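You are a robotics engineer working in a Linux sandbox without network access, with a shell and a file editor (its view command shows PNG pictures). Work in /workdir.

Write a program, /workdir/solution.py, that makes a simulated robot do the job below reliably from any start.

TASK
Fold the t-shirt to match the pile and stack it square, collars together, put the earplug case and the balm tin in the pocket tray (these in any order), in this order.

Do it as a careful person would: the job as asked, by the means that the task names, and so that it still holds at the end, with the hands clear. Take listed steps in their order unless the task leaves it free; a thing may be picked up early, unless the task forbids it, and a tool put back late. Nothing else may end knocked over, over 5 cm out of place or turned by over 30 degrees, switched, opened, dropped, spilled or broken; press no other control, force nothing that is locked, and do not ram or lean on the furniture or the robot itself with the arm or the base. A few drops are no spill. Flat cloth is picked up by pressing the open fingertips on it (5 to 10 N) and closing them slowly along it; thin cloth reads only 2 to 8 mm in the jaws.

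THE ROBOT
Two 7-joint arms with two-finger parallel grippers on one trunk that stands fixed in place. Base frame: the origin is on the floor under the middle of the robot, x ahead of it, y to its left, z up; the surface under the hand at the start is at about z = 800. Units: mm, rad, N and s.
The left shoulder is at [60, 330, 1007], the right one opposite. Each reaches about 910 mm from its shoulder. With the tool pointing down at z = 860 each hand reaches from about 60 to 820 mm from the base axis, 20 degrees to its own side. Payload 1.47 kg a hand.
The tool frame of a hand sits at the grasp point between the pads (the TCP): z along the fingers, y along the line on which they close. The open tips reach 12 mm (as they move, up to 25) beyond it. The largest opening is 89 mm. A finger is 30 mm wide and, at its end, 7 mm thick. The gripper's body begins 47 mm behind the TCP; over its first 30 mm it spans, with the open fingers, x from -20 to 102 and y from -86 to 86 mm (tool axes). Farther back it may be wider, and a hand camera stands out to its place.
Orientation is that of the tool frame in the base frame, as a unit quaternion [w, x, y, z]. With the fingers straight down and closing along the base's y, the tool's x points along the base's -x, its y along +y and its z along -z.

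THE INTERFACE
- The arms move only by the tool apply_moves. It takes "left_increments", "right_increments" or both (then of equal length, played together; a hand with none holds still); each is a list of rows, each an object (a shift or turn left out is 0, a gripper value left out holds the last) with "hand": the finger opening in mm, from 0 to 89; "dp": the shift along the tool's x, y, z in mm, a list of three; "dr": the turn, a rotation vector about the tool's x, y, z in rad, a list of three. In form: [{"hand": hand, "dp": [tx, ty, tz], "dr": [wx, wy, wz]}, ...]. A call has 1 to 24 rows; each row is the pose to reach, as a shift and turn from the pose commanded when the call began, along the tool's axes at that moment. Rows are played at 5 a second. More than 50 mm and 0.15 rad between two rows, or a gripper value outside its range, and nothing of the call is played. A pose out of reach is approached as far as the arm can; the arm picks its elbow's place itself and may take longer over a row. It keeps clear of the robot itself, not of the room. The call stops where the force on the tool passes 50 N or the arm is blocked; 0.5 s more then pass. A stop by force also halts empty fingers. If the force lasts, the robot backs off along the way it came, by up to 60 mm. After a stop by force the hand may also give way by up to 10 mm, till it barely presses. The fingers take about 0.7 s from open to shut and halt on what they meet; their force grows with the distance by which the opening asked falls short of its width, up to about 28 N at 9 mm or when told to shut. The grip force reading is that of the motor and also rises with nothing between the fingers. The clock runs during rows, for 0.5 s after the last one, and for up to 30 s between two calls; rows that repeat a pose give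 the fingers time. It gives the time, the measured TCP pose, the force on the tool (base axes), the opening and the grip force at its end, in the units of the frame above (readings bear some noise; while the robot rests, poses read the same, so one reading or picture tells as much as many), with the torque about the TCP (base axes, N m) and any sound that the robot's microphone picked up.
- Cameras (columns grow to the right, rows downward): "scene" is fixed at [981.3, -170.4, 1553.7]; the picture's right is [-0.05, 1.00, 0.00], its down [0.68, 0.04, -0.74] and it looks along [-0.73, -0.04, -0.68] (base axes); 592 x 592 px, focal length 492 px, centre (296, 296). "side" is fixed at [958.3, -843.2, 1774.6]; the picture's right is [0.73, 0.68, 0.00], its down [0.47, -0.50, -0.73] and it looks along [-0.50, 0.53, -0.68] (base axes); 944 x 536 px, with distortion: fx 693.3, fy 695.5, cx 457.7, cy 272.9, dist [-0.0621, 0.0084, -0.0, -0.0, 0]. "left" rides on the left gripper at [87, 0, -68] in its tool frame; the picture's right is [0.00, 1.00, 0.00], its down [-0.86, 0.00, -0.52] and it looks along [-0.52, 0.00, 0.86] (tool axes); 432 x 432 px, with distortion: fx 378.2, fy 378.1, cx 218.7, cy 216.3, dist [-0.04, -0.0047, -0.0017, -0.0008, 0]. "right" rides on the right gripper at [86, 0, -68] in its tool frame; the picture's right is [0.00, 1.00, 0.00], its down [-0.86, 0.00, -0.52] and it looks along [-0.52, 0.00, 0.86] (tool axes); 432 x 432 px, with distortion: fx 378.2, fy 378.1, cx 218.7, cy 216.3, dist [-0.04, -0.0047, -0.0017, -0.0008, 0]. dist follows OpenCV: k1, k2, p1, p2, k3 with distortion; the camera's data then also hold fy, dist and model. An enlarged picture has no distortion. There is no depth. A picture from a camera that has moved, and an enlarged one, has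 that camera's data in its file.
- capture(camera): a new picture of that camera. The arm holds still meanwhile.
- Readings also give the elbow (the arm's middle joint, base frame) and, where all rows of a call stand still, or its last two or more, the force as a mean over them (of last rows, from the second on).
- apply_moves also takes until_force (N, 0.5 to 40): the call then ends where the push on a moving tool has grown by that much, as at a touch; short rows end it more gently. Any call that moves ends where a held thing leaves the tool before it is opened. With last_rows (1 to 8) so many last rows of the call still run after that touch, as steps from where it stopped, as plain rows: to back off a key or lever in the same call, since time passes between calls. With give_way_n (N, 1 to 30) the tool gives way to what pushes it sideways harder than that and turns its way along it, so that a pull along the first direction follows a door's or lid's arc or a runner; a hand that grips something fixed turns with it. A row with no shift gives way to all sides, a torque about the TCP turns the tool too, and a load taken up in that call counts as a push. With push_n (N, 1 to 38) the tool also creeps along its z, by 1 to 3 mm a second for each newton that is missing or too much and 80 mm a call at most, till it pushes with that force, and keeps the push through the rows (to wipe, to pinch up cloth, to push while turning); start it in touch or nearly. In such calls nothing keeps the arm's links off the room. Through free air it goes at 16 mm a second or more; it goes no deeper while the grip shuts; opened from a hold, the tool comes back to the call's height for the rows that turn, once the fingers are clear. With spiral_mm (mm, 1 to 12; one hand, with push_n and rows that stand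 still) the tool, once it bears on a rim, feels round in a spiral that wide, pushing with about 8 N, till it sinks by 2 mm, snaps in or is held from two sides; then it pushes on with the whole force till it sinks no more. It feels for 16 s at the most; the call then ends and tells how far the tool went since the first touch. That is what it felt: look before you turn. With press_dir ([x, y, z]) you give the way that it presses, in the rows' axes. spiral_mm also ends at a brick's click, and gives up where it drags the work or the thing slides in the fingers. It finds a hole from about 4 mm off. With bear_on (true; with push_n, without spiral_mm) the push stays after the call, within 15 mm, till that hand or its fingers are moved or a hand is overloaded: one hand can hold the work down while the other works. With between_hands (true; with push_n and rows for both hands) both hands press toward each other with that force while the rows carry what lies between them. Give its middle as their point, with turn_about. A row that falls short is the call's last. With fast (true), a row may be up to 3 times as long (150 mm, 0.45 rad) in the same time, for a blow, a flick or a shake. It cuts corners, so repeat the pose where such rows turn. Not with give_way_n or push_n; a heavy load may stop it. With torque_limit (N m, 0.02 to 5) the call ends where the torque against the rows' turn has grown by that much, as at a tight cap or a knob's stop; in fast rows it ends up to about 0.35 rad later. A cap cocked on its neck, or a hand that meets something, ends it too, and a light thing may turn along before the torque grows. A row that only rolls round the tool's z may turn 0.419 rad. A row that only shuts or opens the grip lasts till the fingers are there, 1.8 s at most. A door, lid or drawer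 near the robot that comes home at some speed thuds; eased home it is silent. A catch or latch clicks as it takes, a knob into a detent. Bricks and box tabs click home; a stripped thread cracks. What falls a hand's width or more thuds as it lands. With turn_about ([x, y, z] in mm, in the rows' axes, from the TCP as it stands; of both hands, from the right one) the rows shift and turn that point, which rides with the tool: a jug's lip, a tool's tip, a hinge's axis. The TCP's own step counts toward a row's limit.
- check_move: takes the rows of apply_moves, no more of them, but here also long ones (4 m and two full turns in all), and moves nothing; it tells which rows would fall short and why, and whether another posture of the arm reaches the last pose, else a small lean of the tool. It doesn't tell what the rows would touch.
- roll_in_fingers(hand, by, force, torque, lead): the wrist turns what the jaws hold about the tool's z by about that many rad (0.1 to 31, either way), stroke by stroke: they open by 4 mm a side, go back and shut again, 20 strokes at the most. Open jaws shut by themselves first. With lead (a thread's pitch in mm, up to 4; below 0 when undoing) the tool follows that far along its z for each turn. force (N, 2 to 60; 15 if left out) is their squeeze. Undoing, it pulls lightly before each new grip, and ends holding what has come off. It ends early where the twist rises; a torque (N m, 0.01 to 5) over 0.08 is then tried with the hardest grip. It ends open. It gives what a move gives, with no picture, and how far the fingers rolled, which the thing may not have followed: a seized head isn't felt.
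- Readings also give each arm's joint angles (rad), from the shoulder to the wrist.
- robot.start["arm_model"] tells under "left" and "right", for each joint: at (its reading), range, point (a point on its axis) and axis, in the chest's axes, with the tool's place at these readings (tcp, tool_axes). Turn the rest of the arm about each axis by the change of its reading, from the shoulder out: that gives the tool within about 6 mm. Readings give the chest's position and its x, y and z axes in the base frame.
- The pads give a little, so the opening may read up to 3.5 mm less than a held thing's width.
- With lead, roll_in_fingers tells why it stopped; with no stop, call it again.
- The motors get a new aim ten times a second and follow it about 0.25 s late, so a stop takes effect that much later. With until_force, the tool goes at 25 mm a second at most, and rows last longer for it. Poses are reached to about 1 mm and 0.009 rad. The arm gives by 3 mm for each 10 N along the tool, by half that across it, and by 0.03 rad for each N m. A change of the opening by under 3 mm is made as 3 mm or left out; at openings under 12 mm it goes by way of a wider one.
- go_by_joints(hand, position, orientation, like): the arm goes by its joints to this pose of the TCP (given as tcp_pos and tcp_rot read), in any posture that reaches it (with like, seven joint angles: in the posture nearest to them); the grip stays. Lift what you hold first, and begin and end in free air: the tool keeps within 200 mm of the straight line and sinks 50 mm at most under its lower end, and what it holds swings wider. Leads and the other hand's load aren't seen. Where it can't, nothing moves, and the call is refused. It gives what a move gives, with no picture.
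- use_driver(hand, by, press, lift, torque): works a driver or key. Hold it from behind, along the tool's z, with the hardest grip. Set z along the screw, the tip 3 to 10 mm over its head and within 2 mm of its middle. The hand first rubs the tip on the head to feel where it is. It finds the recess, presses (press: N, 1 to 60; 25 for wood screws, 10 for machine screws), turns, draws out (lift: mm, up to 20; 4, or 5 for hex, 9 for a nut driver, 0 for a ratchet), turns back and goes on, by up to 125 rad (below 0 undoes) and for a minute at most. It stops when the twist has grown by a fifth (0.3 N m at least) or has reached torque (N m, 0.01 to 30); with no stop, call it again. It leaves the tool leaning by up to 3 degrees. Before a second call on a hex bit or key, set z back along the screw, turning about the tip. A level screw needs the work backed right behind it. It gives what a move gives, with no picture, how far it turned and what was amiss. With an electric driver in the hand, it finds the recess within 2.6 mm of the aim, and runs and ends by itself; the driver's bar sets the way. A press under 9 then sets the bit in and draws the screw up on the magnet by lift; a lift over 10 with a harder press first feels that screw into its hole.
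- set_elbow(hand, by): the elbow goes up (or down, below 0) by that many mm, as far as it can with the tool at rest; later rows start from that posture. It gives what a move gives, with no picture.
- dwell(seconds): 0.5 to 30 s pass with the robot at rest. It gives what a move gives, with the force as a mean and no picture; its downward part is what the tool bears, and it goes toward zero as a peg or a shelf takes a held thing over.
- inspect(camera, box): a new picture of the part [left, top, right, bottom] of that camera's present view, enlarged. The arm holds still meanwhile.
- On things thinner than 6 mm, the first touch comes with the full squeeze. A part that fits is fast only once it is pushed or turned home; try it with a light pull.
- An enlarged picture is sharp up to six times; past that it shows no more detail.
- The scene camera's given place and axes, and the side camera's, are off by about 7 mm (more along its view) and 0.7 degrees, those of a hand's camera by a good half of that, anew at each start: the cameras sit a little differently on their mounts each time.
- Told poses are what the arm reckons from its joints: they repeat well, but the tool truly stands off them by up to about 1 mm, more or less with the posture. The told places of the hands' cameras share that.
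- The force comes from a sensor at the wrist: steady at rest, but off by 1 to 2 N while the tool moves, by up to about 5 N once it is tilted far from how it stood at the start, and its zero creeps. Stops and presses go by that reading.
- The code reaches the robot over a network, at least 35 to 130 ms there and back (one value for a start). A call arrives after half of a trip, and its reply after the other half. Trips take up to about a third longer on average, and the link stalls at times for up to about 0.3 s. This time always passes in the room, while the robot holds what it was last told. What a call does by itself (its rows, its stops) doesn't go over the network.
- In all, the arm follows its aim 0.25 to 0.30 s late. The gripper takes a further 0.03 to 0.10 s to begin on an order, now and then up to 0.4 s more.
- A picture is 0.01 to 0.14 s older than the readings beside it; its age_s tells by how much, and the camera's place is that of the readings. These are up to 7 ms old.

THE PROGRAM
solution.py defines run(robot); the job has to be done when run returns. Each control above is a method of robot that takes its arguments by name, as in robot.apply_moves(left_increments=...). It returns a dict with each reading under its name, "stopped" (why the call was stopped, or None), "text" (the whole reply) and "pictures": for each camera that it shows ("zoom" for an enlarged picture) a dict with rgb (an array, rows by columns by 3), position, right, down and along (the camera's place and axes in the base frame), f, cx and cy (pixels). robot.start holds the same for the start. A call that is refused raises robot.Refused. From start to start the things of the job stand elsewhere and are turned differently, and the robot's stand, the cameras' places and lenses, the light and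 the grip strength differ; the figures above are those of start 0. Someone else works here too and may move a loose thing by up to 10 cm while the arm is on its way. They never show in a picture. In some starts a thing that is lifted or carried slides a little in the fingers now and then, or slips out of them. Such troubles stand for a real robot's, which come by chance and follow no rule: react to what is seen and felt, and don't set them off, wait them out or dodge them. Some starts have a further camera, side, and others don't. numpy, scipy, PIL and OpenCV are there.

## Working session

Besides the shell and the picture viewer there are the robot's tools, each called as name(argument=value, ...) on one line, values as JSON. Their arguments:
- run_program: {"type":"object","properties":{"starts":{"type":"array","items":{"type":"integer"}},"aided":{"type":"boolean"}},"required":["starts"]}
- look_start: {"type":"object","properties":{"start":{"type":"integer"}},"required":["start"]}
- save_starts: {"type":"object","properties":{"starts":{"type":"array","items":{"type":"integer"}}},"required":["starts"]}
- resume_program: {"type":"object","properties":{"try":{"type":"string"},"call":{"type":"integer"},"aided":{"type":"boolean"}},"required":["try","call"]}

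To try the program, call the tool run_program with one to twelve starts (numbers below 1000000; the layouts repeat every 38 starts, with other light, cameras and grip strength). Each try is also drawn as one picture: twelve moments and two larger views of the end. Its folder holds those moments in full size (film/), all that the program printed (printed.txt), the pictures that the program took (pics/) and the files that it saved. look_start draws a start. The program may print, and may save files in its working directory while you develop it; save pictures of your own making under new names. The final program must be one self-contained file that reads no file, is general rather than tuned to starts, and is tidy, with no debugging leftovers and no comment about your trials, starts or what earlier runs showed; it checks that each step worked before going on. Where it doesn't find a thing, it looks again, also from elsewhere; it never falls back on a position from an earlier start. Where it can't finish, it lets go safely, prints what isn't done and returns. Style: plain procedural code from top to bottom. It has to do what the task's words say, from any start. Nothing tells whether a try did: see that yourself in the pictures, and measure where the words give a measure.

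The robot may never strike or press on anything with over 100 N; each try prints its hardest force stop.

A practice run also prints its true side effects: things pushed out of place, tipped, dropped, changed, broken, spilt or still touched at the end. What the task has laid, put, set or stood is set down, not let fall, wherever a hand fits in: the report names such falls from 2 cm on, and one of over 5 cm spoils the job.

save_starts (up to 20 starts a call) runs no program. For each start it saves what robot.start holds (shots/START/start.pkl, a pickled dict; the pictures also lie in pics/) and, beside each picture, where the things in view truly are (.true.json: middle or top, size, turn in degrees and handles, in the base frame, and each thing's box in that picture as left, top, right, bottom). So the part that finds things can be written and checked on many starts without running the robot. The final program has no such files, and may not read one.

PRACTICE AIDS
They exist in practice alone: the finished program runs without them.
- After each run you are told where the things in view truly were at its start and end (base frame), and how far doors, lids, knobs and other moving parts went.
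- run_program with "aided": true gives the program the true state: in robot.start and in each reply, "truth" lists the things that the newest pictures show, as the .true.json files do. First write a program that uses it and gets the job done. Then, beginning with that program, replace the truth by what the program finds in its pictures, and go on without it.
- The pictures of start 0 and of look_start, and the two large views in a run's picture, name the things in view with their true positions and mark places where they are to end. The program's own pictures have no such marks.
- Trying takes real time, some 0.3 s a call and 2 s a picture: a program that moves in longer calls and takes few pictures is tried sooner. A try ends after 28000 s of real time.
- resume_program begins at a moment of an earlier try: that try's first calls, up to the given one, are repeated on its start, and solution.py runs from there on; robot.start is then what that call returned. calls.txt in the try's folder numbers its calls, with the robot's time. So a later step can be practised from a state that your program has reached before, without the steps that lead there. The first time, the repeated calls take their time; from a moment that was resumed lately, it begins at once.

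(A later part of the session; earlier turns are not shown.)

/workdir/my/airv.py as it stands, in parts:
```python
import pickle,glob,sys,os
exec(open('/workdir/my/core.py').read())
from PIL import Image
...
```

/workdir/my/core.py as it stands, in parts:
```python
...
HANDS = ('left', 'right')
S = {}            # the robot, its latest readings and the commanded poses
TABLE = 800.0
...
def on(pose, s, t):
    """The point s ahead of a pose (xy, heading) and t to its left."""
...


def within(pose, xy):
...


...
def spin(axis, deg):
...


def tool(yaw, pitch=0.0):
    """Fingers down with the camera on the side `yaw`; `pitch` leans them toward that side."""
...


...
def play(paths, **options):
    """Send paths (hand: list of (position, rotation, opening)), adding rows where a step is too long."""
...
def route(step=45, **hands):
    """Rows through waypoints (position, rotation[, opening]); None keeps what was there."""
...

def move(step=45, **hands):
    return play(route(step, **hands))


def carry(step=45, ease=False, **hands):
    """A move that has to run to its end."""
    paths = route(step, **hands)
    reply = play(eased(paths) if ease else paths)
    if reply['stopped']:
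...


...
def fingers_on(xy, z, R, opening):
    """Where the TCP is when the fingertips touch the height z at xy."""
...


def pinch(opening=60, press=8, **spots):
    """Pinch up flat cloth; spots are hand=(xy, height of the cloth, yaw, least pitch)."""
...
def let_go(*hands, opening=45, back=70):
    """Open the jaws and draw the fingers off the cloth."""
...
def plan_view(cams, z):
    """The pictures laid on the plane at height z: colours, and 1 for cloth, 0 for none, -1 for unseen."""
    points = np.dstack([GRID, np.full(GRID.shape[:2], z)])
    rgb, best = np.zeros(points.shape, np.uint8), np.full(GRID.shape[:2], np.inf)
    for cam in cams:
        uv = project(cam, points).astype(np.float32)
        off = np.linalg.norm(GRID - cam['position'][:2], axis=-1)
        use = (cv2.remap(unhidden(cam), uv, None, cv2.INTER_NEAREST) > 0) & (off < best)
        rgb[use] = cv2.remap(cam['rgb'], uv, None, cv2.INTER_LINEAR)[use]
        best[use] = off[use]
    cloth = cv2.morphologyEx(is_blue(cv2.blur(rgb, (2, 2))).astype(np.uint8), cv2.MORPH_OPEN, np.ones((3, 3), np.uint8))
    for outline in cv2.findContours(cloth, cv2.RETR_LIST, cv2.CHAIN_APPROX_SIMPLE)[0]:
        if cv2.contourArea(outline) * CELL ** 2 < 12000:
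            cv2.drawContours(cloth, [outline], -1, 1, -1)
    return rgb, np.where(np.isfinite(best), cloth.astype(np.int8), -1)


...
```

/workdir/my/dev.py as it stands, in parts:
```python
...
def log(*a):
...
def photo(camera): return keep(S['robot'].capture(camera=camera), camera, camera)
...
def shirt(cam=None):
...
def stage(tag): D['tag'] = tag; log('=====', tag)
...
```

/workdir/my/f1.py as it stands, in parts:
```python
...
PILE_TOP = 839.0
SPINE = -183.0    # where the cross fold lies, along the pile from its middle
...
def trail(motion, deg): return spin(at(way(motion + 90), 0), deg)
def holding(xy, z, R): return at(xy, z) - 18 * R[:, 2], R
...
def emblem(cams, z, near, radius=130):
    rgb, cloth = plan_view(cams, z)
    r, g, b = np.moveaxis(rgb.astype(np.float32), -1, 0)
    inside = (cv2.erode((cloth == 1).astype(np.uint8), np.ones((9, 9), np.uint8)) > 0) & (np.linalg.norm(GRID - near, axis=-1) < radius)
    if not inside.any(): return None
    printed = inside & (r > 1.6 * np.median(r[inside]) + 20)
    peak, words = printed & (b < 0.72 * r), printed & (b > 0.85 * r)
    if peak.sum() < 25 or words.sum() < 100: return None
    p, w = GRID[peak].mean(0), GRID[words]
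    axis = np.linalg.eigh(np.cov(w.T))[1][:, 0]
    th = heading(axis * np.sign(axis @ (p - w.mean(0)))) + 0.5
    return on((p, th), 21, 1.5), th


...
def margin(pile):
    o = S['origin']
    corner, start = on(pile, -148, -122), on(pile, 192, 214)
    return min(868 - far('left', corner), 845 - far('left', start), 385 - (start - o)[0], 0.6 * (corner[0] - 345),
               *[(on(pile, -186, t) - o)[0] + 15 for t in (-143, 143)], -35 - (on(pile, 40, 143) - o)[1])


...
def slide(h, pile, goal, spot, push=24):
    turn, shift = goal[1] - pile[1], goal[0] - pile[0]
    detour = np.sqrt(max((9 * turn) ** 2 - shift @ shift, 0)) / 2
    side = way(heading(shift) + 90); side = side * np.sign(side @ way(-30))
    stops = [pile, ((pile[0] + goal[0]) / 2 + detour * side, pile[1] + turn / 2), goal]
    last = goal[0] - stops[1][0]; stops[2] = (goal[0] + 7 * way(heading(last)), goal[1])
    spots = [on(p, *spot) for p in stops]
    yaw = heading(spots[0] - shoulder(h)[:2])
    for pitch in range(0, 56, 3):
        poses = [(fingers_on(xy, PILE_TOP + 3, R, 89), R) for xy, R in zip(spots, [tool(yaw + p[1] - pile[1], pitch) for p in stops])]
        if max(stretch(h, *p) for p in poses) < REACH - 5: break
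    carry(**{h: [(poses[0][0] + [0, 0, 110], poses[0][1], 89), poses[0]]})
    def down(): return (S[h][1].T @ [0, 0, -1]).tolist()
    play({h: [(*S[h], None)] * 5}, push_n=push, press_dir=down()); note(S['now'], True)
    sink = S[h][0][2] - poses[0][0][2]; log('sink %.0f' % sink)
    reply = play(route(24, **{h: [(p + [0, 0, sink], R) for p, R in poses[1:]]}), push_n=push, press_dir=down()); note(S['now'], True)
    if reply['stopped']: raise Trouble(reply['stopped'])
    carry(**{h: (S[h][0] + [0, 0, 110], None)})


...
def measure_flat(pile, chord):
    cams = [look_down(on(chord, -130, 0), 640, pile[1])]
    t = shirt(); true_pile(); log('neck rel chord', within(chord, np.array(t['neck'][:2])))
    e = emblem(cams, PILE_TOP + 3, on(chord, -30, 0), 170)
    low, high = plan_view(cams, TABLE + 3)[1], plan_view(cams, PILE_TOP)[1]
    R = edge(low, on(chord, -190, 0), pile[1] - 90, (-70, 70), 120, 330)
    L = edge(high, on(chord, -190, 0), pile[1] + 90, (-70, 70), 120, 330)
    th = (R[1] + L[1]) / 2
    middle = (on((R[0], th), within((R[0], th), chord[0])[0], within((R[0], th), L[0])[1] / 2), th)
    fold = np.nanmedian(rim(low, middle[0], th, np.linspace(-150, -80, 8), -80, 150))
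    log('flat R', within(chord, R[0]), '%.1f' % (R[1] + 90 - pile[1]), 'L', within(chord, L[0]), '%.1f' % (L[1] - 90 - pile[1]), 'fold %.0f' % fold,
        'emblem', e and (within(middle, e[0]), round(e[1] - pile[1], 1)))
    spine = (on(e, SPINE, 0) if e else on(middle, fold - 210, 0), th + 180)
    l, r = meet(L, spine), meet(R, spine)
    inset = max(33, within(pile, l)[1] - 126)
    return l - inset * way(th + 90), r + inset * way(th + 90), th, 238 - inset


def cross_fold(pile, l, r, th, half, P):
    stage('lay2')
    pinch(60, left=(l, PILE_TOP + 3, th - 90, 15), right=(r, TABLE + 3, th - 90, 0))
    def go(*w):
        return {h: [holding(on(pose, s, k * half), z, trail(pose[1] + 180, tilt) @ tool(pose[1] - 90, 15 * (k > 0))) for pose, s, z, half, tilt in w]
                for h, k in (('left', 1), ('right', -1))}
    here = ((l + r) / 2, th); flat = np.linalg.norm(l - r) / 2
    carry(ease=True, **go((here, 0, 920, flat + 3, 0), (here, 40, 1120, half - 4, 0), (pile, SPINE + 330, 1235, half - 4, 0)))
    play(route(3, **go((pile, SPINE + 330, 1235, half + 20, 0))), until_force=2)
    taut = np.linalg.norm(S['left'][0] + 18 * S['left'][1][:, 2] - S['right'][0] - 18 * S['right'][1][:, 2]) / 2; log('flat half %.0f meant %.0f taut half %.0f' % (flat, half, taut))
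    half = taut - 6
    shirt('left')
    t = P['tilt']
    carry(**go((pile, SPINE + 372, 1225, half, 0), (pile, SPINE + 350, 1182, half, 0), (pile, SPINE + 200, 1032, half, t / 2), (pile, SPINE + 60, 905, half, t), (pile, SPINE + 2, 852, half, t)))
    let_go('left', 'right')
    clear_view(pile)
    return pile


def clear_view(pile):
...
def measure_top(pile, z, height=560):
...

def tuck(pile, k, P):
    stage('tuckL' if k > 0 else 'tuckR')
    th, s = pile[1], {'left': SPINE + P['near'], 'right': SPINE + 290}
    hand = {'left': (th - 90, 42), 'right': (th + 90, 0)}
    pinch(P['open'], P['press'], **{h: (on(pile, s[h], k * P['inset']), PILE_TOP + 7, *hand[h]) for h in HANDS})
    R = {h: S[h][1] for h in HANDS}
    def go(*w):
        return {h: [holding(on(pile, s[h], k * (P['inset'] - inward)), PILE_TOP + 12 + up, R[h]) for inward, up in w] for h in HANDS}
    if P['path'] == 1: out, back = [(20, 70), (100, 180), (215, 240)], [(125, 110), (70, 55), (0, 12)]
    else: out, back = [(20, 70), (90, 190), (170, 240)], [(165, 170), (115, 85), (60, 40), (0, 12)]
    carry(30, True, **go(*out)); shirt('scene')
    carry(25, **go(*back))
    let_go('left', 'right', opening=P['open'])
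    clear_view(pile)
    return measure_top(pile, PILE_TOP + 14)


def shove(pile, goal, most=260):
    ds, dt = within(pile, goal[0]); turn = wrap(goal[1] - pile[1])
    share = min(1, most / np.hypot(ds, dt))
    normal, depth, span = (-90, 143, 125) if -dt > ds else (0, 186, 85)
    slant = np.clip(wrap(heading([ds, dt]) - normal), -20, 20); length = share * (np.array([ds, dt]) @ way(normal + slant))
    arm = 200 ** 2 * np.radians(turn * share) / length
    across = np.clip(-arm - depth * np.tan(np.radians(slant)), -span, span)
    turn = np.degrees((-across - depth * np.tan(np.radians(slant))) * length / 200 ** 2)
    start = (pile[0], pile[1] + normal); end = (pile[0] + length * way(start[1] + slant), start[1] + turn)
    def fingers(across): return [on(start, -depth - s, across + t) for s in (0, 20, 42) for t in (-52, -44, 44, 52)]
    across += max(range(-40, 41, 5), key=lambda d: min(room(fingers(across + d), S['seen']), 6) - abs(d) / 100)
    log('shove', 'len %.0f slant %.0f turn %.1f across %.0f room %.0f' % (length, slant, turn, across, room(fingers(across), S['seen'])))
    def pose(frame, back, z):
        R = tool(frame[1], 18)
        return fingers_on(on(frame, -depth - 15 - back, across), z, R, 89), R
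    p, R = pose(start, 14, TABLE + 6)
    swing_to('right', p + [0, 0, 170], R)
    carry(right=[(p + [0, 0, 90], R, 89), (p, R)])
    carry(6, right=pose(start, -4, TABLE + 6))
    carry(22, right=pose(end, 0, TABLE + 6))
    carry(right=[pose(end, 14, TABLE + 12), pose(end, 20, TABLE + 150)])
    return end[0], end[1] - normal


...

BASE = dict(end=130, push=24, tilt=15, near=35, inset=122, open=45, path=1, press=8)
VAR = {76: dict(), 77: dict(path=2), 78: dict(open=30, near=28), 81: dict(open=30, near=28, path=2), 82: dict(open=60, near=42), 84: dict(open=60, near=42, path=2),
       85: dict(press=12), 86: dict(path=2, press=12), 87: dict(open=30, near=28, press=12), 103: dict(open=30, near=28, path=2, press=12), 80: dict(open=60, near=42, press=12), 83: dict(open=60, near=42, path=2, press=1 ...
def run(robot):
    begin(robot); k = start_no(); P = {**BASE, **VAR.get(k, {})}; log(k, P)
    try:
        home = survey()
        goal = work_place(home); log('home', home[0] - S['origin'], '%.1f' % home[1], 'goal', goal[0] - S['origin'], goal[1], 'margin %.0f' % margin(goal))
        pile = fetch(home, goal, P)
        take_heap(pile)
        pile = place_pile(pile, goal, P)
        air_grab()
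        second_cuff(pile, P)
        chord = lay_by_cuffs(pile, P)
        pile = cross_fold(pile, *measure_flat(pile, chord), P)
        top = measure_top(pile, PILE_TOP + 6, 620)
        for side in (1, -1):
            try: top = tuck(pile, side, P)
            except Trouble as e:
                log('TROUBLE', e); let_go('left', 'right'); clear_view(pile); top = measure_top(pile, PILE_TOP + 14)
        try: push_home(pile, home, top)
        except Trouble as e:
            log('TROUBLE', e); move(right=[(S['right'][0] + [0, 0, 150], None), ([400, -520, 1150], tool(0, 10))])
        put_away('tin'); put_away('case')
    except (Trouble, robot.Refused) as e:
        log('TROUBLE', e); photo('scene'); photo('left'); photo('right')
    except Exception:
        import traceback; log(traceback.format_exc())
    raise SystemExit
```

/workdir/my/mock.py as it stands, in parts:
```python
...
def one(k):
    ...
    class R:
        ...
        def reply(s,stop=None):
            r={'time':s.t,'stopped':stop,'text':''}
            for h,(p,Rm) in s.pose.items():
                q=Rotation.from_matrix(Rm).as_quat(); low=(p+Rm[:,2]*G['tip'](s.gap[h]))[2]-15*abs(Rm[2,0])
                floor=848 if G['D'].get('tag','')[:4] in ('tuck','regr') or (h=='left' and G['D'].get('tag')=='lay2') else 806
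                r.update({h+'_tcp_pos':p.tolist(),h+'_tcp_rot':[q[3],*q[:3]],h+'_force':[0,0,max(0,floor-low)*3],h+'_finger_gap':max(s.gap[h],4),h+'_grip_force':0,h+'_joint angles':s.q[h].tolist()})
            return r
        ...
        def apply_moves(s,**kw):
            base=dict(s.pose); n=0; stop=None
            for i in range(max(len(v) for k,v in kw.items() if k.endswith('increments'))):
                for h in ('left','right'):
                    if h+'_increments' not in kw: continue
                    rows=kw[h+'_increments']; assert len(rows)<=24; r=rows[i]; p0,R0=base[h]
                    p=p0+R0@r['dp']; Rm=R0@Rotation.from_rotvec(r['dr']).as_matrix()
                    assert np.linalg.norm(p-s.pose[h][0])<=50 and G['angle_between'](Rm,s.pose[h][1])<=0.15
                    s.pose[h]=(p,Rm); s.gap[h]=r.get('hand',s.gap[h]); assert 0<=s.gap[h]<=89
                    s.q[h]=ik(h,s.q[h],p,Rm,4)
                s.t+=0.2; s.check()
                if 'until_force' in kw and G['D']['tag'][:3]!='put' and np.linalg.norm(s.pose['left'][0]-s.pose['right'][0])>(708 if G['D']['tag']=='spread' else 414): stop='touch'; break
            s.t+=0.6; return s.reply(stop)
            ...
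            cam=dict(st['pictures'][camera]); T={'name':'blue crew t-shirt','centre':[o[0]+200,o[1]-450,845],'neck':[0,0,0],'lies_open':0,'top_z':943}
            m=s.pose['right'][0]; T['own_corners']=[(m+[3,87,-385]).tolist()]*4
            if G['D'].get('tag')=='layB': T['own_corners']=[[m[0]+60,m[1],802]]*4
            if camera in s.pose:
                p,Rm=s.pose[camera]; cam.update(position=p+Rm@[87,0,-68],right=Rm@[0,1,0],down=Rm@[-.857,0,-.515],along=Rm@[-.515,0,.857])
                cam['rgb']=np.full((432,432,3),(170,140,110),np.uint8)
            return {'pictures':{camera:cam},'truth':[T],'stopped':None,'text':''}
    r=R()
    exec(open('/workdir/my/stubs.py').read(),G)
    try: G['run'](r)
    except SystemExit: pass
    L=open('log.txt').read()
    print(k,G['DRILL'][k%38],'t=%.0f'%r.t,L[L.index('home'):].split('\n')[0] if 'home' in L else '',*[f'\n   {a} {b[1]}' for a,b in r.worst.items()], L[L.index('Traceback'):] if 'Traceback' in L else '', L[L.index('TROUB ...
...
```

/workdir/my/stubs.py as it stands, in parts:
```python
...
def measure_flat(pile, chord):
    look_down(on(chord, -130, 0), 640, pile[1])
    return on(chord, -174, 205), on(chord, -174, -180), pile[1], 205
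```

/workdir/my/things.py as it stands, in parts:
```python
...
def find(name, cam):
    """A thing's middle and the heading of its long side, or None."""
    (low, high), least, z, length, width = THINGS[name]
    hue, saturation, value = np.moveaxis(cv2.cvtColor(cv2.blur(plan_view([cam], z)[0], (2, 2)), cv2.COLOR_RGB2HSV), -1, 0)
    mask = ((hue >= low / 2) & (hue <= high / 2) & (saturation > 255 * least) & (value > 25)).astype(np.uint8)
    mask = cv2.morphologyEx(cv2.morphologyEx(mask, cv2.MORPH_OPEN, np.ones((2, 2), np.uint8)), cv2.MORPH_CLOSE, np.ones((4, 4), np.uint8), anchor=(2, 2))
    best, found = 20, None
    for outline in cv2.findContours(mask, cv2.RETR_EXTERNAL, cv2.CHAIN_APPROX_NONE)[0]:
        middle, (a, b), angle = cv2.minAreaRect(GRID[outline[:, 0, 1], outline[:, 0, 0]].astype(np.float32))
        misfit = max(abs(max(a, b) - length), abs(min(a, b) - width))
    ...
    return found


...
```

```bash
cd /workdir; for r in 012_start118 012_start42 012_start80; do echo "-- $r"; grep -h "SLABS\|press\|clamp\|push\|tcp" runs/$r/log.txt | cut -c1-200; done; python3 - <<'E'
import json
t=json.load(open('/workdir/shots/0/pics/'+sorted(f for f in __import__('os').listdir('/workdir/shots/0/pics') if 'side' in f and 'true' in f)[0]))
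print(json.dumps(t)[:2500])
E
```

```text
-- 012_start118
[14 9.4] SLABS [(809.0, [547.0, -768.0], -97.0), (829.0, [543.0, -755.0], -94.0)]
[18 12.3] push -15 0
[28 13.6] tcp [ 401. -758.  818.]
[37 17.3] SLABS [(809.0, [608.0, -779.0], -96.0), (829.0, [603.0, -766.0], -94.0)]
[40 19.9] push -28 0
[44 21.3] tcp [ 456. -779.  818.]
[51 25.2] SLABS [(809.0, [668.0, -785.0], -92.0), (829.0, [661.0, -776.0], -89.0)]
[54 27.8] push 0 -15
-- 012_start42
[13 11.5] SLABS [(809.0, [547.0, -768.0], -97.0), (829.0, [543.0, -755.0], -94.0)]
[16 14.9] press 3
[37 22.9] SLABS [(809.0, [546.0, -769.0], -97.0), (829.0, [542.0, -755.0], -94.0)]
[40 25.5] press 10
[69 33.2] SLABS [(809.0, [578.0, -771.0], -97.0), (829.0, [573.0, -757.0], -94.0)]
[73 35.8] press 25
[105 43.6] SLABS [(809.0, [548.0, -771.0], -97.0), (829.0, [544.0, -757.0], -94.0)]
-- 012_start80
[11 10.4] SLABS [(809.0, [547.0, -768.0], -97.0), (829.0, [543.0, -755.0], -94.0)]
[14 13.9] clamp 2
[58 24.6] SLABS [(809.0, [554.0, -767.0], -95.0), (829.0, [559.0, -748.0], -94.0)]
[62 28.2] clamp 12
[100 38.3] SLABS [(809.0, [554.0, -767.0], -94.0), (829.0, [574.0, -742.0], -93.0)]
{"time_s": 0.0, "things": [{"name": "blue crew t-shirt", "centre": [480.0, -499.0, 845.0], "corners": [[603.0, -559.0, 804.0], [572.0, -444.0, 850.0], [377.0, -435.0, 802.0], [383.0, -591.0, 832.0]], "top_z": 943.0, "own_corners": [[373.0, -510.0, 808.0], [492.0, -492.0, 801.0], [379.0, -567.0, 801.0], [406.0, -442.0, 801.0]], "lies_open": 0.11, "neck": [609.0, -528.0, 803.0], "box": [296, 389, 452, 549]}, {"name": "earplug case", "centre": [461.0, 128.0, 810.0], "size": [50.0, 36.0, 20.0], "yaw": -61.0, "tilt": 0, "foot_top_z": [800.0, 820.0], "box": [593, 252, 613, 275]}, {"name": "pocket tray", "top": [355.0, 95.0, 804.0], "size": [124.0, 94.0],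 "yaw": -97.0}, {"name": "balm tin", "centre": [456.0, 17.0, 810.0], "size": [46.0, 46.0, 21.0], "yaw": -90.0, "tilt": 0, "foot_top_z": [800.0, 821.0], "box": [558, 280, 581, 303]}, {"name": "pocket tray", "centre": [355.0, 95.0, 812.0], "size": [130.0, 100.0, 25.0], "yaw": -97.0, "tilt": 0, "foot_top_z": [800.0, 825.0], "box": [516, 221, 590, 275]}, {"name": "drill driver chuck", "centre": [737.0, -40.0, 1007.0], "moves": "turns", "axis": [1.0, 0.0, 0.0], "pivot": [780.0, -40.0, 1007.0], "now": -0.0, "shut_open": [0.0, 360.0], "box": [669, 284, 725, 323]}]}
```

```bash
cd /workdir; for k in 76 77 78 80 81 82 83 84 85 86 87 103; do echo "-- $k"; awk '/===== fetch/{f=1} /===== heap/{f=0} /===== place/{f=1} /===== air/{f=0} /SLABS/&&!n++{print} f&&/sink/{getline a; print $3,$4,a} f&&/SLABS/{print}' runs/016_start$k/log.txt | sed 's/array//g; s/\[[0-9]* [0-9.]*\] *//' | cut -c1-130; done
```

```text
-- 76
SLABS [(([ 253., -704.]), 4.0), (([ 248., -703.]), 6.0)]
sink -7 l[ 330.  480. 1151.] F[-0.  0. -0.] g88.7 r[ 439. -391.  846.] F[  0. -11.  25.] g89.9 
SLABS [(([ 242., -337.]), 6.0), (([ 238., -339.]), 9.0)]
sink -7 l[ 464. -283.  853.] F[  2. -11.  20.] g89.3 r[ 428. -540. 1349.] F[ 0. -0. -2.] g7.2 
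-- 77
SLABS [(([ 256., -700.]), 4.0), (([ 251., -699.]), 7.0)]
sink -7 l[ 330.  480. 1150.] F[-0.  0.  0.] g88.8 r[ 442. -443.  846.] F[  1. -11.  24.] g90.0 
SLABS [(([ 249., -339.]), 6.0), (([ 244., -340.]), 8.0)]
sink -7 l[ 442. -243.  853.] F[  1. -10.  23.] g89.2 r[ 432. -540. 1350.] F[ 0.  1. -2.] g7.2 
-- 78
SLABS [(([ 255., -678.]), 4.0), (([ 250., -677.]), 7.0)]
sink -7 l[ 330.  480. 1150.] F[-1.  0.  1.] g88.7 r[ 401. -390.  847.] F[  0. -10.  25.] g90.1 
SLABS [(([ 256., -344.]), 7.0), (([ 252., -338.]), 9.0)]
sink -7 l[ 435. -310.  851.] F[ 7. -8. 20.] g89.8 r[ 431. -542. 1348.] F[ 0.  0. -1.] g7.5 
-- 80
SLABS [(([ 236., -738.]), -7.0), (([ 232., -725.]), -4.0)]
sink -7 l[ 330.  480. 1150.] F[0. 0. 0.] g88.8 r[ 479. -382.  846.] F[  1. -12.  24.] g90.0 
-- 81
SLABS [(([ 217., -746.]), -2.0), (([ 211., -738.]), 0.0)]
sink -9 l[ 330.  480. 1150.] F[0. 0. 0.] g88.8 r[ 472. -338.  845.] F[  0. -12.  24.] g90.0 
SLABS [(([ 226., -396.]), 1.0), (([ 223., -354.]), 3.0)]
sink -6 l[ 518. -252.  852.] F[ 8. -8. 21.] g90.4 r[ 431. -541. 1349.] F[ 0.  0. -1.] g6.9 
-- 82
SLABS [(([ 250., -698.]), 4.0), (([ 245., -697.]), 7.0)]
sink -7 l[ 330.  480. 1150.] F[ 0. -0. -0.] g88.8 r[ 430. -492.  846.] F[ -0. -14.  24.] g89.9 
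SLABS [(([ 237., -377.]), 5.0), (([ 234., -341.]), 7.0)]
sink -7 l[ 395. -237.  833.] F[ 2. -4. 11.] g88.8 r[ 430. -540. 1350.] F[ 0.  0. -2.] g7.3 
SLABS [(([ 228., -317.]), 3.0), (([ 226., -221.]), 4.0)]
sink -7 l[ 457. -307.  851.] F[10. -4. 21.] g90.4 r[ 430. -539. 1350.] F[ 0.  0. -2.] g7.3 
-- 83
SLABS [(([ 249., -694.]), 5.0), (([ 245., -694.]), 7.0)]
sink -7 l[ 330.  480. 1150.] F[ 0. -0.  1.] g88.7 r[ 480. -439.  846.] F[  2. -13.  24.] g90.1 
SLABS [(([ 235., -335.]), 6.0), (([ 230., -337.]), 9.0)]
sink -6 l[ 476. -219.  853.] F[  2. -11.  22.] g89.1 r[ 432. -541. 1350.] F[-0. -0. -1.] g7.6 
-- 84
SLABS [(([ 218., -737.]), -1.0), (([ 212., -731.]), 2.0)]
sink -6 l[ 330.  480. 1150.] F[-0. -0.  1.] g88.8 r[ 494. -525.  850.] F[  1. -10.  24.] g89.6 
SLABS [(([ 201., -348.]), -4.0), (([ 195., -337.]), -2.0)]
sink -8 l[ 436. -255.  853.] F[  0. -11.  23.] g89.3 r[ 428. -540. 1350.] F[ 0. -0. -1.] g7.3 
-- 85
SLABS [(([ 244., -713.]), -3.0), (([ 238., -704.]), 0.0)]
sink -7 l[ 330.  480. 1150.] F[ 0. -0.  0.] g88.8 r[ 534. -392.  846.] F[  0. -10.  24.] g90.4 
-- 86
SLABS [(([ 245., -733.]), 1.0), (([ 240., -728.]), 3.0)]
sink -7 l[ 330.  480. 1150.] F[-0. -1. -0.] g88.8 r[ 427. -533.  847.] F[  0. -12.  24.] g89.7 
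SLABS [(([ 230., -360.]), 0.0), (([ 226., -338.]), 2.0)]
sink -6 l[ 352. -272.  854.] F[  1. -12.  23.] g89.2 r[ 430. -542. 1350.] F[-0.  0. -1.] g6.4 
-- 87
SLABS [(([ 257., -715.]), 11.0), (([ 253., -712.]), 14.0)]
sink -7 l[ 329.  480. 1151.] F[-0.  0.  0.] g88.9 r[ 464. -536.  849.] F[  1. -12.  24.] g89.7 
SLABS [(([ 221., -363.]), 4.0), (([ 221., -335.]), 6.0)]
sink -7 l[ 385. -265.  854.] F[  1. -10.  22.] g89.3 r[ 430. -541. 1350.] F[-0. -0. -2.] g7.4 
-- 103
SLABS [(([ 232., -684.]), 4.0), (([ 227., -683.]), 7.0)]
sink -7 l[ 330.  480. 1150.] F[0. 0. 0.] g88.8 r[ 392. -339.  846.] F[ -0. -12.  25.] g89.9 
SLABS [(([ 245., -345.]), 5.0), (([ 241., -344.]), 7.0)]
sink -6 l[ 439. -269.  850.] F[ 6. -8. 19.] g89.9 r[ 432. -541. 1349.] F[-0. -0. -1.] g7.1 
SLABS [(([ 248., -304.]), 11.0), (([ 244., -299.]), 14.0)]
```

```bash
cd /workdir; sed -n '/===== lay1/,/===== home/p' runs/016_start103/log.txt | sed 's/array//g; s/np.float64//g' | grep -v "missing" | cut -c1-250 | head -70
```

```text
[949 119.0] ===== lay1
[1002 123.6]     l[523.  19. 895.] F[ 1. -2.  1.] g2.8 r[ 682. -677.  894.] F[ 0.  2. -0.] g4.4 
[1028 126.2]     l[510.  78. 954.] F[ 0. -1.  1.] g45.3 r[ 673. -680.  986.] F[ 0. -0. -0.] g44.4 
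[1034 130.1]     l[ 382.  300. 1120.] F[0. 0. 0.] g88.3 r[ 541. -417. 1252.] F[-0. -0.  0.] g88.8 
[1036 131.7]     l[ 382.  300. 1120.] F[ 0. -0.  0.] g88.3 r[ 437. -369. 1340.] F[ 0. -0.  0.] g88.8 
[1044 135.4] truth {'centre': [488.0, -361.0, 828.0], 'own_corners': [[289.0, -175.0, 812.0], [344.0, -595.0, 802.0], [661.0, -675.0, 806.0], [500.0, -67.0, 819.0]], 'neck': [508.0, -359.0, 845.0], 'lies_open': 0.56, 'top_z': 873.0}
[1044 135.4] neck rel chord [-99.  -7.]
[1044 135.4] flat R [-190. -230.] 2.0 L [-190.  231.] -0.7 fold 44 emblem None
[1044 135.4] ===== lay2
[1044 135.4] pinch right [ 488. -558.] 803.0 yaw -76 pitch 0
[1048 138.6] pinch left [ 394. -175.] 842.0 yaw -76 pitch 15
[1055 143.8]     l[ 394. -172.  888.] F[ 0. -0.  0.] g59.6 r[ 486. -559.  846.] F[-0.  0.  0.] g60.0 
[1063 144.8]     l[ 394. -172.  866.] F[ 0. -0.  1.] g59.6 r[ 486. -558.  824.] F[-0. -1.  1.] g60.0 
[1073 145.6]     l[ 394. -172.  866.] F[0. 0. 4.] g60.0 r[ 486. -558.  823.] F[-2.  0.  5.] g60.5 
[1106 147.6]     l[ 393. -172.  869.] F[-0. -1.  5.] g6.4 r[ 488. -558.  827.] F[ 1. -0.  6.] g5.3 
[1161 152.4]     l[ 554.  -49. 1253.] F[ 0. -0. -0.] g6.0 r[ 646. -446. 1253.] F[ 0. -0. -1.] g4.4 
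[1191 154.5]     l[ 551.  -36. 1252.] F[ 1. -2. -0.] g6.0 r[ 650. -459. 1252.] F[-0.  1. -0.] g4.4 stopped in row 7 (right hand): the force on the tool changed by as much as was asked; the commanded pose now lies on the row's line, as far along as th
[1191 154.5] flat half 197 meant 205 taut half 215
[1194 154.5] truth {'centre': [612.0, -257.0, 1076.0], 'own_corners': [[517.0, -31.0, 967.0], [632.0, -477.0, 959.0], [667.0, -533.0, 1024.0], [539.0, 0.0, 958.0]], 'neck': [620.0, -276.0, 867.0], 'lies_open': 0.1, 'top_z': 1255.0}
[1248 158.9]     l[ 230. -112.  868.] F[ 1. -0.  0.] g6.0 r[ 325. -526.  870.] F[0. 0. 0.] g4.4 
[1267 161.6]     l[ 209. -100.  957.] F[0. 0. 0.] g44.9 r[ 308. -531.  960.] F[ 0. -0.  0.] g45.3 
[1273 164.8]     l[ 400.  160. 1080.] F[0. 0. 0.] g88.8 r[ 539. -366. 1150.] F[ 0. -0. -0.] g45.3 
[1280 168.9]     l[ 400.  160. 1080.] F[0. 0. 0.] g88.8 r[ 390. -288. 1317.] F[-0. -0. -0.] g88.8 
[1281 168.9] truth {'centre': [430.0, -288.0, 829.0], 'own_corners': [[429.0, -66.0, 802.0], [580.0, -475.0, 802.0], [494.0, -566.0, 805.0], [417.0, -40.0, 801.0]], 'neck': [643.0, -260.0, 841.0], 'lies_open': 0.51, 'top_z': 865.0}
[1281 168.9] rel pile [([ 20., 217.]), ([  75., -216.]), ([ -29., -285.]), ([ 14., 245.]), ([185., -21.])] corners [([  90., -230.]), ([ 81., 247.]), ([-183.,  233.]), ([-195., -233.])]
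[1281 168.9] TOP emblem (([15., -2.]), (-1.9))
[1281 168.9] ===== tuckL
[1281 168.9] pinch right [ 535. -139.] 846.0 yaw 103 pitch 0
[1286 172.1] pinch left [ 280. -198.] 846.0 yaw -77 pitch 42
[1294 176.8]     l[ 275. -182.  896.] F[ 0. -0.  1.] g29.7 r[ 534. -137.  894.] F[ 0. -0.  0.] g29.7 
[1300 177.8]     l[ 276. -182.  876.] F[ 0. -0.  1.] g29.7 r[ 534. -138.  871.] F[-0. -0.  0.] g29.7 
[1308 178.6]     l[ 276. -182.  872.] F[ 0. -0.  1.] g29.7 r[ 534. -138.  868.] F[-0.  0.  0.] g29.7 
[1320 179.4]     l[ 276. -182.  870.] F[ 0. -0.  2.] g29.7 r[ 535. -138.  867.] F[-1. -0.  3.] g29.7 
[1337 180.2]     l[ 275. -182.  869.] F[0. 1. 6.] g29.9 r[ 535. -137.  866.] F[-2. -1.  7.] g29.9 
[1380 182.8]     l[ 278. -180.  868.] F[2. 4. 9.] g8.1 r[ 536. -136.  866.] F[-1.  0. 10.] g3.7 
[1437 186.7]     l[ 314. -352. 1105.] F[ 1. -0.  0.] g3.2 r[ 573. -305. 1108.] F[-1. -0. -1.] g1.6 
[1439 186.7] truth {'centre': [438.0, -378.0, 908.0], 'own_corners': [[301.0, -192.0, 852.0], [581.0, -474.0, 802.0], [494.0, -566.0, 805.0], [490.0, -257.0, 872.0]], 'neck': [616.0, -343.0, 938.0], 'lies_open': 0.29, 'top_z': 1092.0}
[1539 190.0]     l[ 276. -186.  878.] F[ 2. -1.  3.] g2.8 r[ 534. -138.  882.] F[-1. -0. -0.] g1.6 
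[1574 192.6]     l[ 266. -140.  952.] F[ 0. -0.  1.] g29.9 r[ 534. -139.  974.] F[0. 0. 0.] g29.7 
[1579 195.8]     l[ 400.  159. 1080.] F[ 1. -0.  0.] g88.3 r[ 539. -366. 1150.] F[ 0. -0.  0.] g29.7 
[1587 200.2]     l[ 400.  159. 1080.] F[0. 0. 0.] g88.3 r[ 389. -289. 1256.] F[ 0. -0.  0.] g88.8 
[1589 200.2] truth {'centre': [427.0, -341.0, 844.0], 'own_corners': [[297.0, -188.0, 843.0], [581.0, -474.0, 802.0], [494.0, -566.0, 805.0], [495.0, -262.0, 845.0]], 'neck': [603.0, -302.0, 847.0], 'lies_open': 0.37, 'top_z': 891.0}
[1589 200.2] SLABS [(([ 244., -300.]), 14.0)]
[1589 200.2] rel pile [([-136.,  128.]), ([  76., -215.]), ([ -29., -285.]), ([40., 11.]), ([136., -52.])] corners [([  81., -238.]), ([120.,  96.]), ([-167.,  129.]), ([-197., -232.])]
[1589 200.2] TOP emblem (([14., -5.]), (-0.5))
[1589 200.2] ===== tuckR
[1589 200.2] pinch right [ 590. -376.] 846.0 yaw 103 pitch 0
[1595 203.6] pinch left [ 335. -436.] 846.0 yaw -77 pitch 42
[1604 209.0]     l[ 330. -420.  897.] F[ 0. -0.  1.] g30.4 r[ 590. -376.  893.] F[ 0.  0. -0.] g29.9 
[1613 210.0]     l[ 330. -420.  875.] F[ 0. -0.  1.] g30.4 r[ 590. -376.  871.] F[-0.  0.  0.] g29.9 
[1635 211.6]     l[ 330. -420.  872.] F[0. 0. 4.] g30.4 r[ 590. -376.  869.] F[-0.  0.  0.] g29.9 
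[1644 212.4]     l[ 330. -420.  872.] F[0. 1. 5.] g30.4 r[ 590. -376.  867.] F[-0. -0.  3.] g29.9 
[1677 214.8]     l[ 334. -420.  871.] F[3. 0. 8.] g2.8 r[ 590. -376.  866.] F[-3. -1.  8.] g3.2 
[1721 218.7]     l[ 294. -259. 1104.] F[2. 0. 0.] g2.3 r[ 551. -212. 1110.] F[-2. -0. -0.] g2.3 
[1723 218.7] truth {'centre': [409.0, -265.0, 913.0], 'own_corners': [[297.0, -188.0, 842.0], [435.0, -421.0, 850.0], [499.0, -333.0, 876.0], [494.0, -262.0, 846.0]], 'neck': [580.0, -226.0, 957.0], 'lies_open': 0.18, 'top_z': 1097.0}
[1787 222.0]     l[ 331. -424.  875.] F[2. 1. 1.] g2.3 r[ 589. -376.  882.] F[-2. -1.  0.] g2.3 
[1815 224.0]     l[ 321. -378.  952.] F[ 0. -0.  1.] g29.7 r[ 589. -377.  975.] F[-0. -0. -1.] g29.7 
[1821 228.4]     l[ 400.  159. 1080.] F[0. 0. 0.] g88.8 r[ 539. -366. 1150.] F[-0.  0.  0.] g29.7 
[1829 232.3]     l[ 400.  159. 1080.] F[ 0. -0.  0.] g88.8 r[ 389. -288. 1257.] F[-0. -1. -0.] g88.8 
[1830 232.3] truth {'centre': [415.0, -305.0, 861.0], 'own_corners': [[297.0, -188.0, 843.0], [434.0, -424.0, 845.0], [505.0, -348.0, 851.0], [494.0, -262.0, 845.0]], 'neck': [589.0, -247.0, 848.0], 'lies_open': 0.23, 'top_z': 906.0}
[1830 232.3] SLABS [(([ 244., -300.]), 14.0)]
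[1830 232.3] rel pile [([-136.,  128.]), ([ -56., -133.]), ([ 31., -75.]), ([39., 11.]), ([135.,   4.])] corners [([ 117., -108.]), ([111.,  83.]), ([-172.,  118.]), ([-163., -124.])]
[1830 232.3] TOP emblem (([  8., -19.]), (-0.8))
[1830 232.3] ===== home
```

```bash
cd /workdir; python3 - <<'E'
import re
c=open('my/core.py').read()
c=c.replace("cv2.blur(rgb, (2, 2))","cv2.blur(rgb, (3, 3))")
c=c.replace('''def move(step=45, **hands):
    return play(route(step, **hands))
''','''def move(step=45, **hands):
    """A move of empty hands; one that is cut short is taken up once more."""
    paths = route(step, **hands)
    reply = play(paths)
    if reply['stopped'] and 'force' not in reply['stopped']:
        reply = play(route(step, **{h: path[-1] for h, path in paths.items()}))
    return reply
''')
open('my/core.py','w').write(c)
t=open('my/things.py').read()
t=t.replace("cv2.blur(plan_view([cam], z)[0], (2, 2))","cv2.GaussianBlur(plan_view([cam], z)[0], (3, 3), 0)")
t=t.replace("np.ones((2, 2), np.uint8)), cv2.MORPH_CLOSE, np.ones((4, 4), np.uint8), anchor=(2, 2))","cv2.getStructuringElement(cv2.MORPH_CROSS, (3, 3))), cv2.MORPH_CLOSE, np.ones((5, 5), np.uint8))")
open('my/things.py','w').write(t)
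f=open('my/f1.py').read()
f=f.replace("return on((p, th), 21, 1.5), th","return on((p, th), 21, -1.5), th")
f=f.replace("    carry(**{h: (S[h][0] + [0, 0, 110], None)})\n","    move(**{h: (S[h][0] - 50 * S[h][1][:, 2] + [0, 0, 70], None)})\n")
f=f.replace("on(pile, 192, 214)","on(pile, 192, 160)")
f=f.replace("385 - (start - o)[0]","380 - (on(pile, 150, 143) - o)[0]")
f=f.replace("on(middle, fold - 210, 0)","on(middle, fold - 195, 0)")
f=f.replace("on(e, SPINE, 0) if e","on(e, SPINE - 5, 0) if e")
f=f.replace("    here = ((l + r) / 2, th); flat = np.linalg.norm(l - r) / 2\n","    here = ((l + r) / 2, th); flat = np.linalg.norm(l - r) / 2; true_place = pile; pile = (on(pile, 0, -60), pile[1])\n")
f=f.replace("    shirt('left')\n    t = P['tilt']","    t = P['tilt']")
f=f.replace("    clear_view(pile)\n    return pile\n","    clear_view(true_place)\n    return on(pile, SPINE, 0)\n")
a=f.index("def tuck("); b=f.index("def shove(")
f=f[:a]+'''def side_folds(pile, e, spine, P):
    stage('jfold')
    back = within(e, spine)[0]; top = 180 - back
    s = {'left': back + 24, 'right': back + min(684 - top - P['hem'], top - 60)}
    log('top %.0f' % top, 'far %.0f' % (s['right'] - back))
    yaw = {'left': P['yawL'], 'right': 0}
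    pinch(P['open'], P['press'], **{h: (on(e, s[h], P['W']), PILE_TOP + 5, e[1] + yaw[h], 0) for h in HANDS})
    turn = spin([0, 0, 1], pile[1] - e[1]); R = {h: turn @ S[h][1] for h in HANDS}
    s = {h: s[h] - (back + 180) / 2 + k * P['taut'] for h, k in (('left', -1), ('right', 1))}
    def go(*w):
        return {h: [holding(on(pile, s[h], t), PILE_TOP + g, trail(pile[1] + 90, tilt[h == 'right']) @ R[h]) for t, g, *tilt in w] for h in HANDS}
    t0 = within(pile, on(e, 0, P['W']))[1]
    carry(30, True, **go((t0, 100, 15, 0), (t0, 300, 45, 0)))
    for G, high in P['lays']:
        t1 = min(high - G, 112)
        carry(40, True, **go((t1, high, 50, 0)))
        shirt('scene')
        carry(P['speed'], True, **go((t1, G + t1, 50, 0), (-122, G - 122, 50, 0), (-122, 255, 50, 0), (-30, 160, 45, P['tiltR'] / 2), (60, 68, 40, P['tiltR']), (111, 25, 35, P['tiltR'])))
        photo('left'); photo('right'); t = shirt('scene')
        log('LAY', G, high, 'corners', [within(pile, np.array(c[:2])) for c in t.get('corners', [])], 'neck', within(pile, np.array(t['neck'][:2])))
        if (G, high) == P['lays'][-1]: break
        carry(40, True, **go((-110, 300, 50, 0)))
    let_go('left', 'right', opening=35)
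    clear_view(pile)
    return measure_top(pile, PILE_TOP + 14, 480)


'''+f[b:]
f=f.replace('''        R = tool(frame[1], 18)
        return fingers_on(on(frame, -depth - 15 - back, across), z, R, 89), R
    p, R = pose(start, 14, TABLE + 6)''','''        R = tool(frame[1] + 180, -10)
        return fingers_on(on(frame, -depth - 15 - back, across), z, R, 89), R
    p, R = pose(start, 20, TABLE + 3)''')
f=f.replace('''    carry(right=[(p + [0, 0, 90], R, 89), (p, R)])
    carry(6, right=pose(start, -4, TABLE + 6))
    carry(22, right=pose(end, 0, TABLE + 6))
    carry(right=[pose(end, 14, TABLE + 12), pose(end, 20, TABLE + 150)])''','''    carry(right=[(p + [0, 0, 90], R, 89), (p + [0, 0, 42], R)])
    if play(route(10, right=(p, R)), until_force=5)['stopped']: log('LANDED', S['right'][0] - p)
    carry(8, right=pose(start, -4, TABLE + 3))
    carry(22, right=pose(end, 0, TABLE + 3))
    move(right=[pose(end, 14, TABLE + 8), pose(end, 20, TABLE + 150)])''')
a=f.index("BASE = dict"); b=f.index("def run(")
f=f[:a]+'''BASE = dict(end=130, push=36, tilt=15, open=60, press=8, W=147, hem=28, yawL=0, taut=2, tiltR=25, speed=30, lays=((452, 565),))
VAR = {76: dict(lays=((430, 565), (452, 565))), 77: dict(lays=((475, 565), (452, 500))), 78: dict(open=45), 81: dict(open=45, lays=((452, 500),)), 82: dict(press=12, lays=((452, 500), (452, 565))), 84: dict(press=12, taut=5),
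       85: dict(taut=5, speed=20), 86: dict(hem=15, lays=((465, 565),)), 87: dict(lays=((440, 565),)), 103: dict(), 80: dict(open=45, press=12, taut=5), 83: dict(lays=((452, 565), (440, 520)))}
'''+f[b:]
a=f.index("        pile = cross_fold("); b=f.index("        try: push_home")
f=f[:a]+'''        spine = cross_fold(pile, *measure_flat(pile, chord), P)
        e = measure_top(pile, PILE_TOP + 4, 620) or (on(pile, 0, -60), pile[1])
        try: top = side_folds(pile, e, spine, P)
        except Trouble as e:
            log('TROUBLE', e); let_go('left', 'right'); clear_view(pile); top = measure_top(pile, PILE_TOP + 14)
'''+f[b:]
open('my/f2.py','w').write(f)
m=open('my/mock.py').read()
m=m.replace("in ('tuck','regr')","in ('tuck','jfol')")
m=m.replace("floor=848 if","floor=802 if G['D'].get('tag')=='home' else 846 if")
m=m.replace("if 'until_force' in kw and G['D']['tag'][:3]!='put' and","if 'until_force' in kw and G['D']['tag'] in ('spread','lay2') and")
open('my/mock.py','w').write(m)
s=open('my/stubs.py').read()
s=s.replace("return on(chord, -174, 205), on(chord, -174, -180)","return on(chord, -155, 205), on(chord, -155, -200)")
open('my/stubs.py','w').write(s)
E
cat my/core.py my/dev.py my/things.py my/f2.py > solution.py; time python3 my/mock.py solution.py 0 2 8 10 11 27 3 9 2>&1 | cut -c1-200
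```

```text
0 (737, -40) t=268 home [ 258. -697.] -12.9 goal [ 246. -244.] 15 margin 26 
   ('jfold', 'arms') -4 j7-fore2 at [ 327. -241.  955.] [ 587. -171.  955.] q [-0.4, 0.4, 0.8, 1.7, -0.3, 1.2, 0.2] 
   ('jfold', 'hands') 40 at [ 317. -206. 1393.] [ 584. -149. 1399.] 
   ('jfold', 'drill right') 26 at [ 574. -111.  967.]  
2 (687, -40) t=269 home [ 239. -695.] 8.8 goal [ 262. -280.] 15 margin 8 
   ('lay2', 'arms') 14 hand-sh at [ 252. -228.  869.] [ 357. -619.  869.] q [-1.4, -0.1, 0.6, 2.5, 0.5, 0.7, 0.1] 
   ('jfold', 'arms') -10 j7-fore2 at [ 293. -249.  980.] [ 549. -227.  980.] q [-0.5, 0.1, 0.8, 1.9, -0.1, 1.2, 0.0] 
   ('jfold', 'hands') 49 at [ 283. -242. 1393.] [ 550. -185. 1399.] 
   ('jfold', 'drill right') 30 at [ 543. -159.  933.]  
8 (837, -190) t=317 home [ 242. -661.] -5.1 goal [ 170. -172.] 0 margin -6 
   ('jfold', 'arms') 9 j7-fore2 at [ 368. -275.  955.] [ 637. -275.  955.] q [-0.5, 0.5, 0.7, 1.6, -0.3, 1.2, 0.3] 
   ('jfold', 'hands') 45 at [ 368. -238. 1393.] [ 640. -252. 1399.]  TROUBLE the case did not get into the tray

10 (737, -190) t=278 home [ 274. -700.] 9.2 goal [ 226. -176.] 3 margin -4 
   ('jfold', 'arms') 0 j7-fore2 at [ 320. -287.  955.] [ 588. -273.  955.] q [-0.6, 0.3, 0.8, 1.8, -0.2, 1.1, 0.2] 
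   ('jfold', 'drill right') 6 at [ 592. -276.  910.]  
11 (787, -190) t=278 home [ 232. -685.] 2.8 goal [ 194. -176.] -3 margin 0 
   ('jfold', 'arms') 13 j7-fore2 at [ 347. -271.  955.] [ 615. -285.  955.] q [-0.6, 0.4, 0.8, 1.7, -0.3, 1.2, 0.3] 
   ('jfold', 'drill right') 11 at [ 622. -224.  967.]  
27 (687, 10) t=267 home [ 261. -694.] -10.6 goal [ 262. -300.] 15 margin 8 
   ('lay2', 'arms') 30 j7-elbow at [ 251. -165. 1027.] [ 340. -594. 1030.] q [-1.4, -0.5, 0.4, 2.3, 0.5, 1.2, 0.2] 
   ('jfold', 'arms') -3 j7-fore2 at [ 293. -247.  955.] [ 553. -177.  955.] q [-0.4, 0.2, 0.8, 1.9, -0.2, 1.1, 0.2] 
   ('jfold', 'hands') 48 at [ 283. -212. 1393.] [ 550. -155. 1399.]  
3 (787, 10) t=268 home [ 230. -698.] 8.4 goal [ 238. -268.] 15 margin 34 
   ('jfold', 'arms') -7 j7-fore2 at [ 369. -215.  955.] [ 629. -145.  955.] q [-0.2, 0.5, 0.7, 1.5, -0.4, 1.3, 0.3] 
   ('jfold', 'hands') 28 at [ 359. -180. 1393.] [ 626. -123. 1399.] 
   ('jfold', 'drill right') 40 at [616. -85. 967.]  
9 (837, -40) t=325 home [ 270. -696.] 2.9 goal [ 222. -224.] 9 margin 31 
   ('jfold', 'arms') -6 j7-fore2 at [ 408. -203.  955.] [ 674. -161.  955.] q [-0.1, 0.7, 0.6, 1.2, -0.4, 1.3, 0.3] 
   ('jfold', 'hands') 22 at [ 402. -167. 1393.] [ 674. -138. 1399.] 
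   ('jfold', 'drill right') 26 at [ 670. -112.  933.]  TROUBLE the case did not get into the tray

real	1m38.758s
user	1m36.241s
sys	0m0.428s
```

```bash
cd /workdir; cat > my/om2.py <<'E'
import warnings; warnings.simplefilter('ignore')
import pickle, numpy as np
F={}; exec(open('/workdir/my/arm.py').read(),F)
G={}; exec(open('/workdir/my/core.py').read(),G)
st=pickle.load(open('/workdir/shots/0/start.pkl','rb')); F['load_arms'](st); G['load_arms'](st)
X=np.array([75,75,72,56,40,53,46,45,51,27,73,52,37,20,16,-23,30.])
tool=G['tool']
for pl,pr,th in (([327,-241],[587,-171],15),([293,-249],[549,-185],15),([408,-203],[674,-161],9),([368,-275],[637,-275],0)):
  for out in (0.7,1.0,1.3):
    row=[]
    for pitch in (-20,0,20):
      for z in (868,955):
        Rl=tool(th,pitch); Rr=G['lean']('right',np.r_[pr,z],tool(th))
        ql=np.array(G['plain_posture']('left',np.r_[pl,z],Rl,0.7)); qr=np.array(G['plain_posture']('right',np.r_[pr,z],Rr,out))
        D=F['clear'](F['frames']('left',ql),F['frames']('right',qr),X); row.append(round(D.min()))
    print(pl,out,row,qr.round(1))
E
python3 my/om2.py
```

```text
[327, -241] 0.7 [-6, -25, 30, -6, 27, 14] [-0.  0.  1.  2. -0.  1.  0.]
[327, -241] 1.0 [2, -17, 37, 4, 28, 19] [-0.  0.  1.  2. -0.  1.  0.]
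[327, -241] 1.3 [11, -7, 47, 16, 30, 29] [-1.  0.  1.  2. -0.  1.  0.]
[293, -249] 0.7 [-6, -27, 33, -5, 8, 14] [-0.  0.  1.  2. -0.  1.  0.]
[293, -249] 1.0 [2, -20, 40, 2, 8, 16] [-1.  0.  1.  2. -0.  1.  0.]
[293, -249] 1.3 [12, -9, 50, 15, 9, 24] [-1.  0.  1.  2. -0.  1.  0.]
[408, -203] 0.7 [-9, -24, 17, -10, 38, -2] [-0.  1.  1.  1. -0.  1.  0.]
[408, -203] 1.0 [11, -3, 43, 22, 61, 27] [-0.  1.  1.  1. -1.  1.  0.]
[408, -203] 1.3 [17, 4, 51, 33, 68, 38] [-0.  1.  1.  1. -1.  2.  0.]
[368, -275] 0.7 [3, 12, 32, 0, 50, 15] [-0.  0.  1.  2. -0.  1.  0.]
[368, -275] 1.0 [12, 23, 42, 14, 53, 26] [-1.  0.  1.  2. -0.  1.  0.]
[368, -275] 1.3 [21, 34, 52, 27, 58, 39] [-1.  1.  1.  2. -1.  1.  0.]
```

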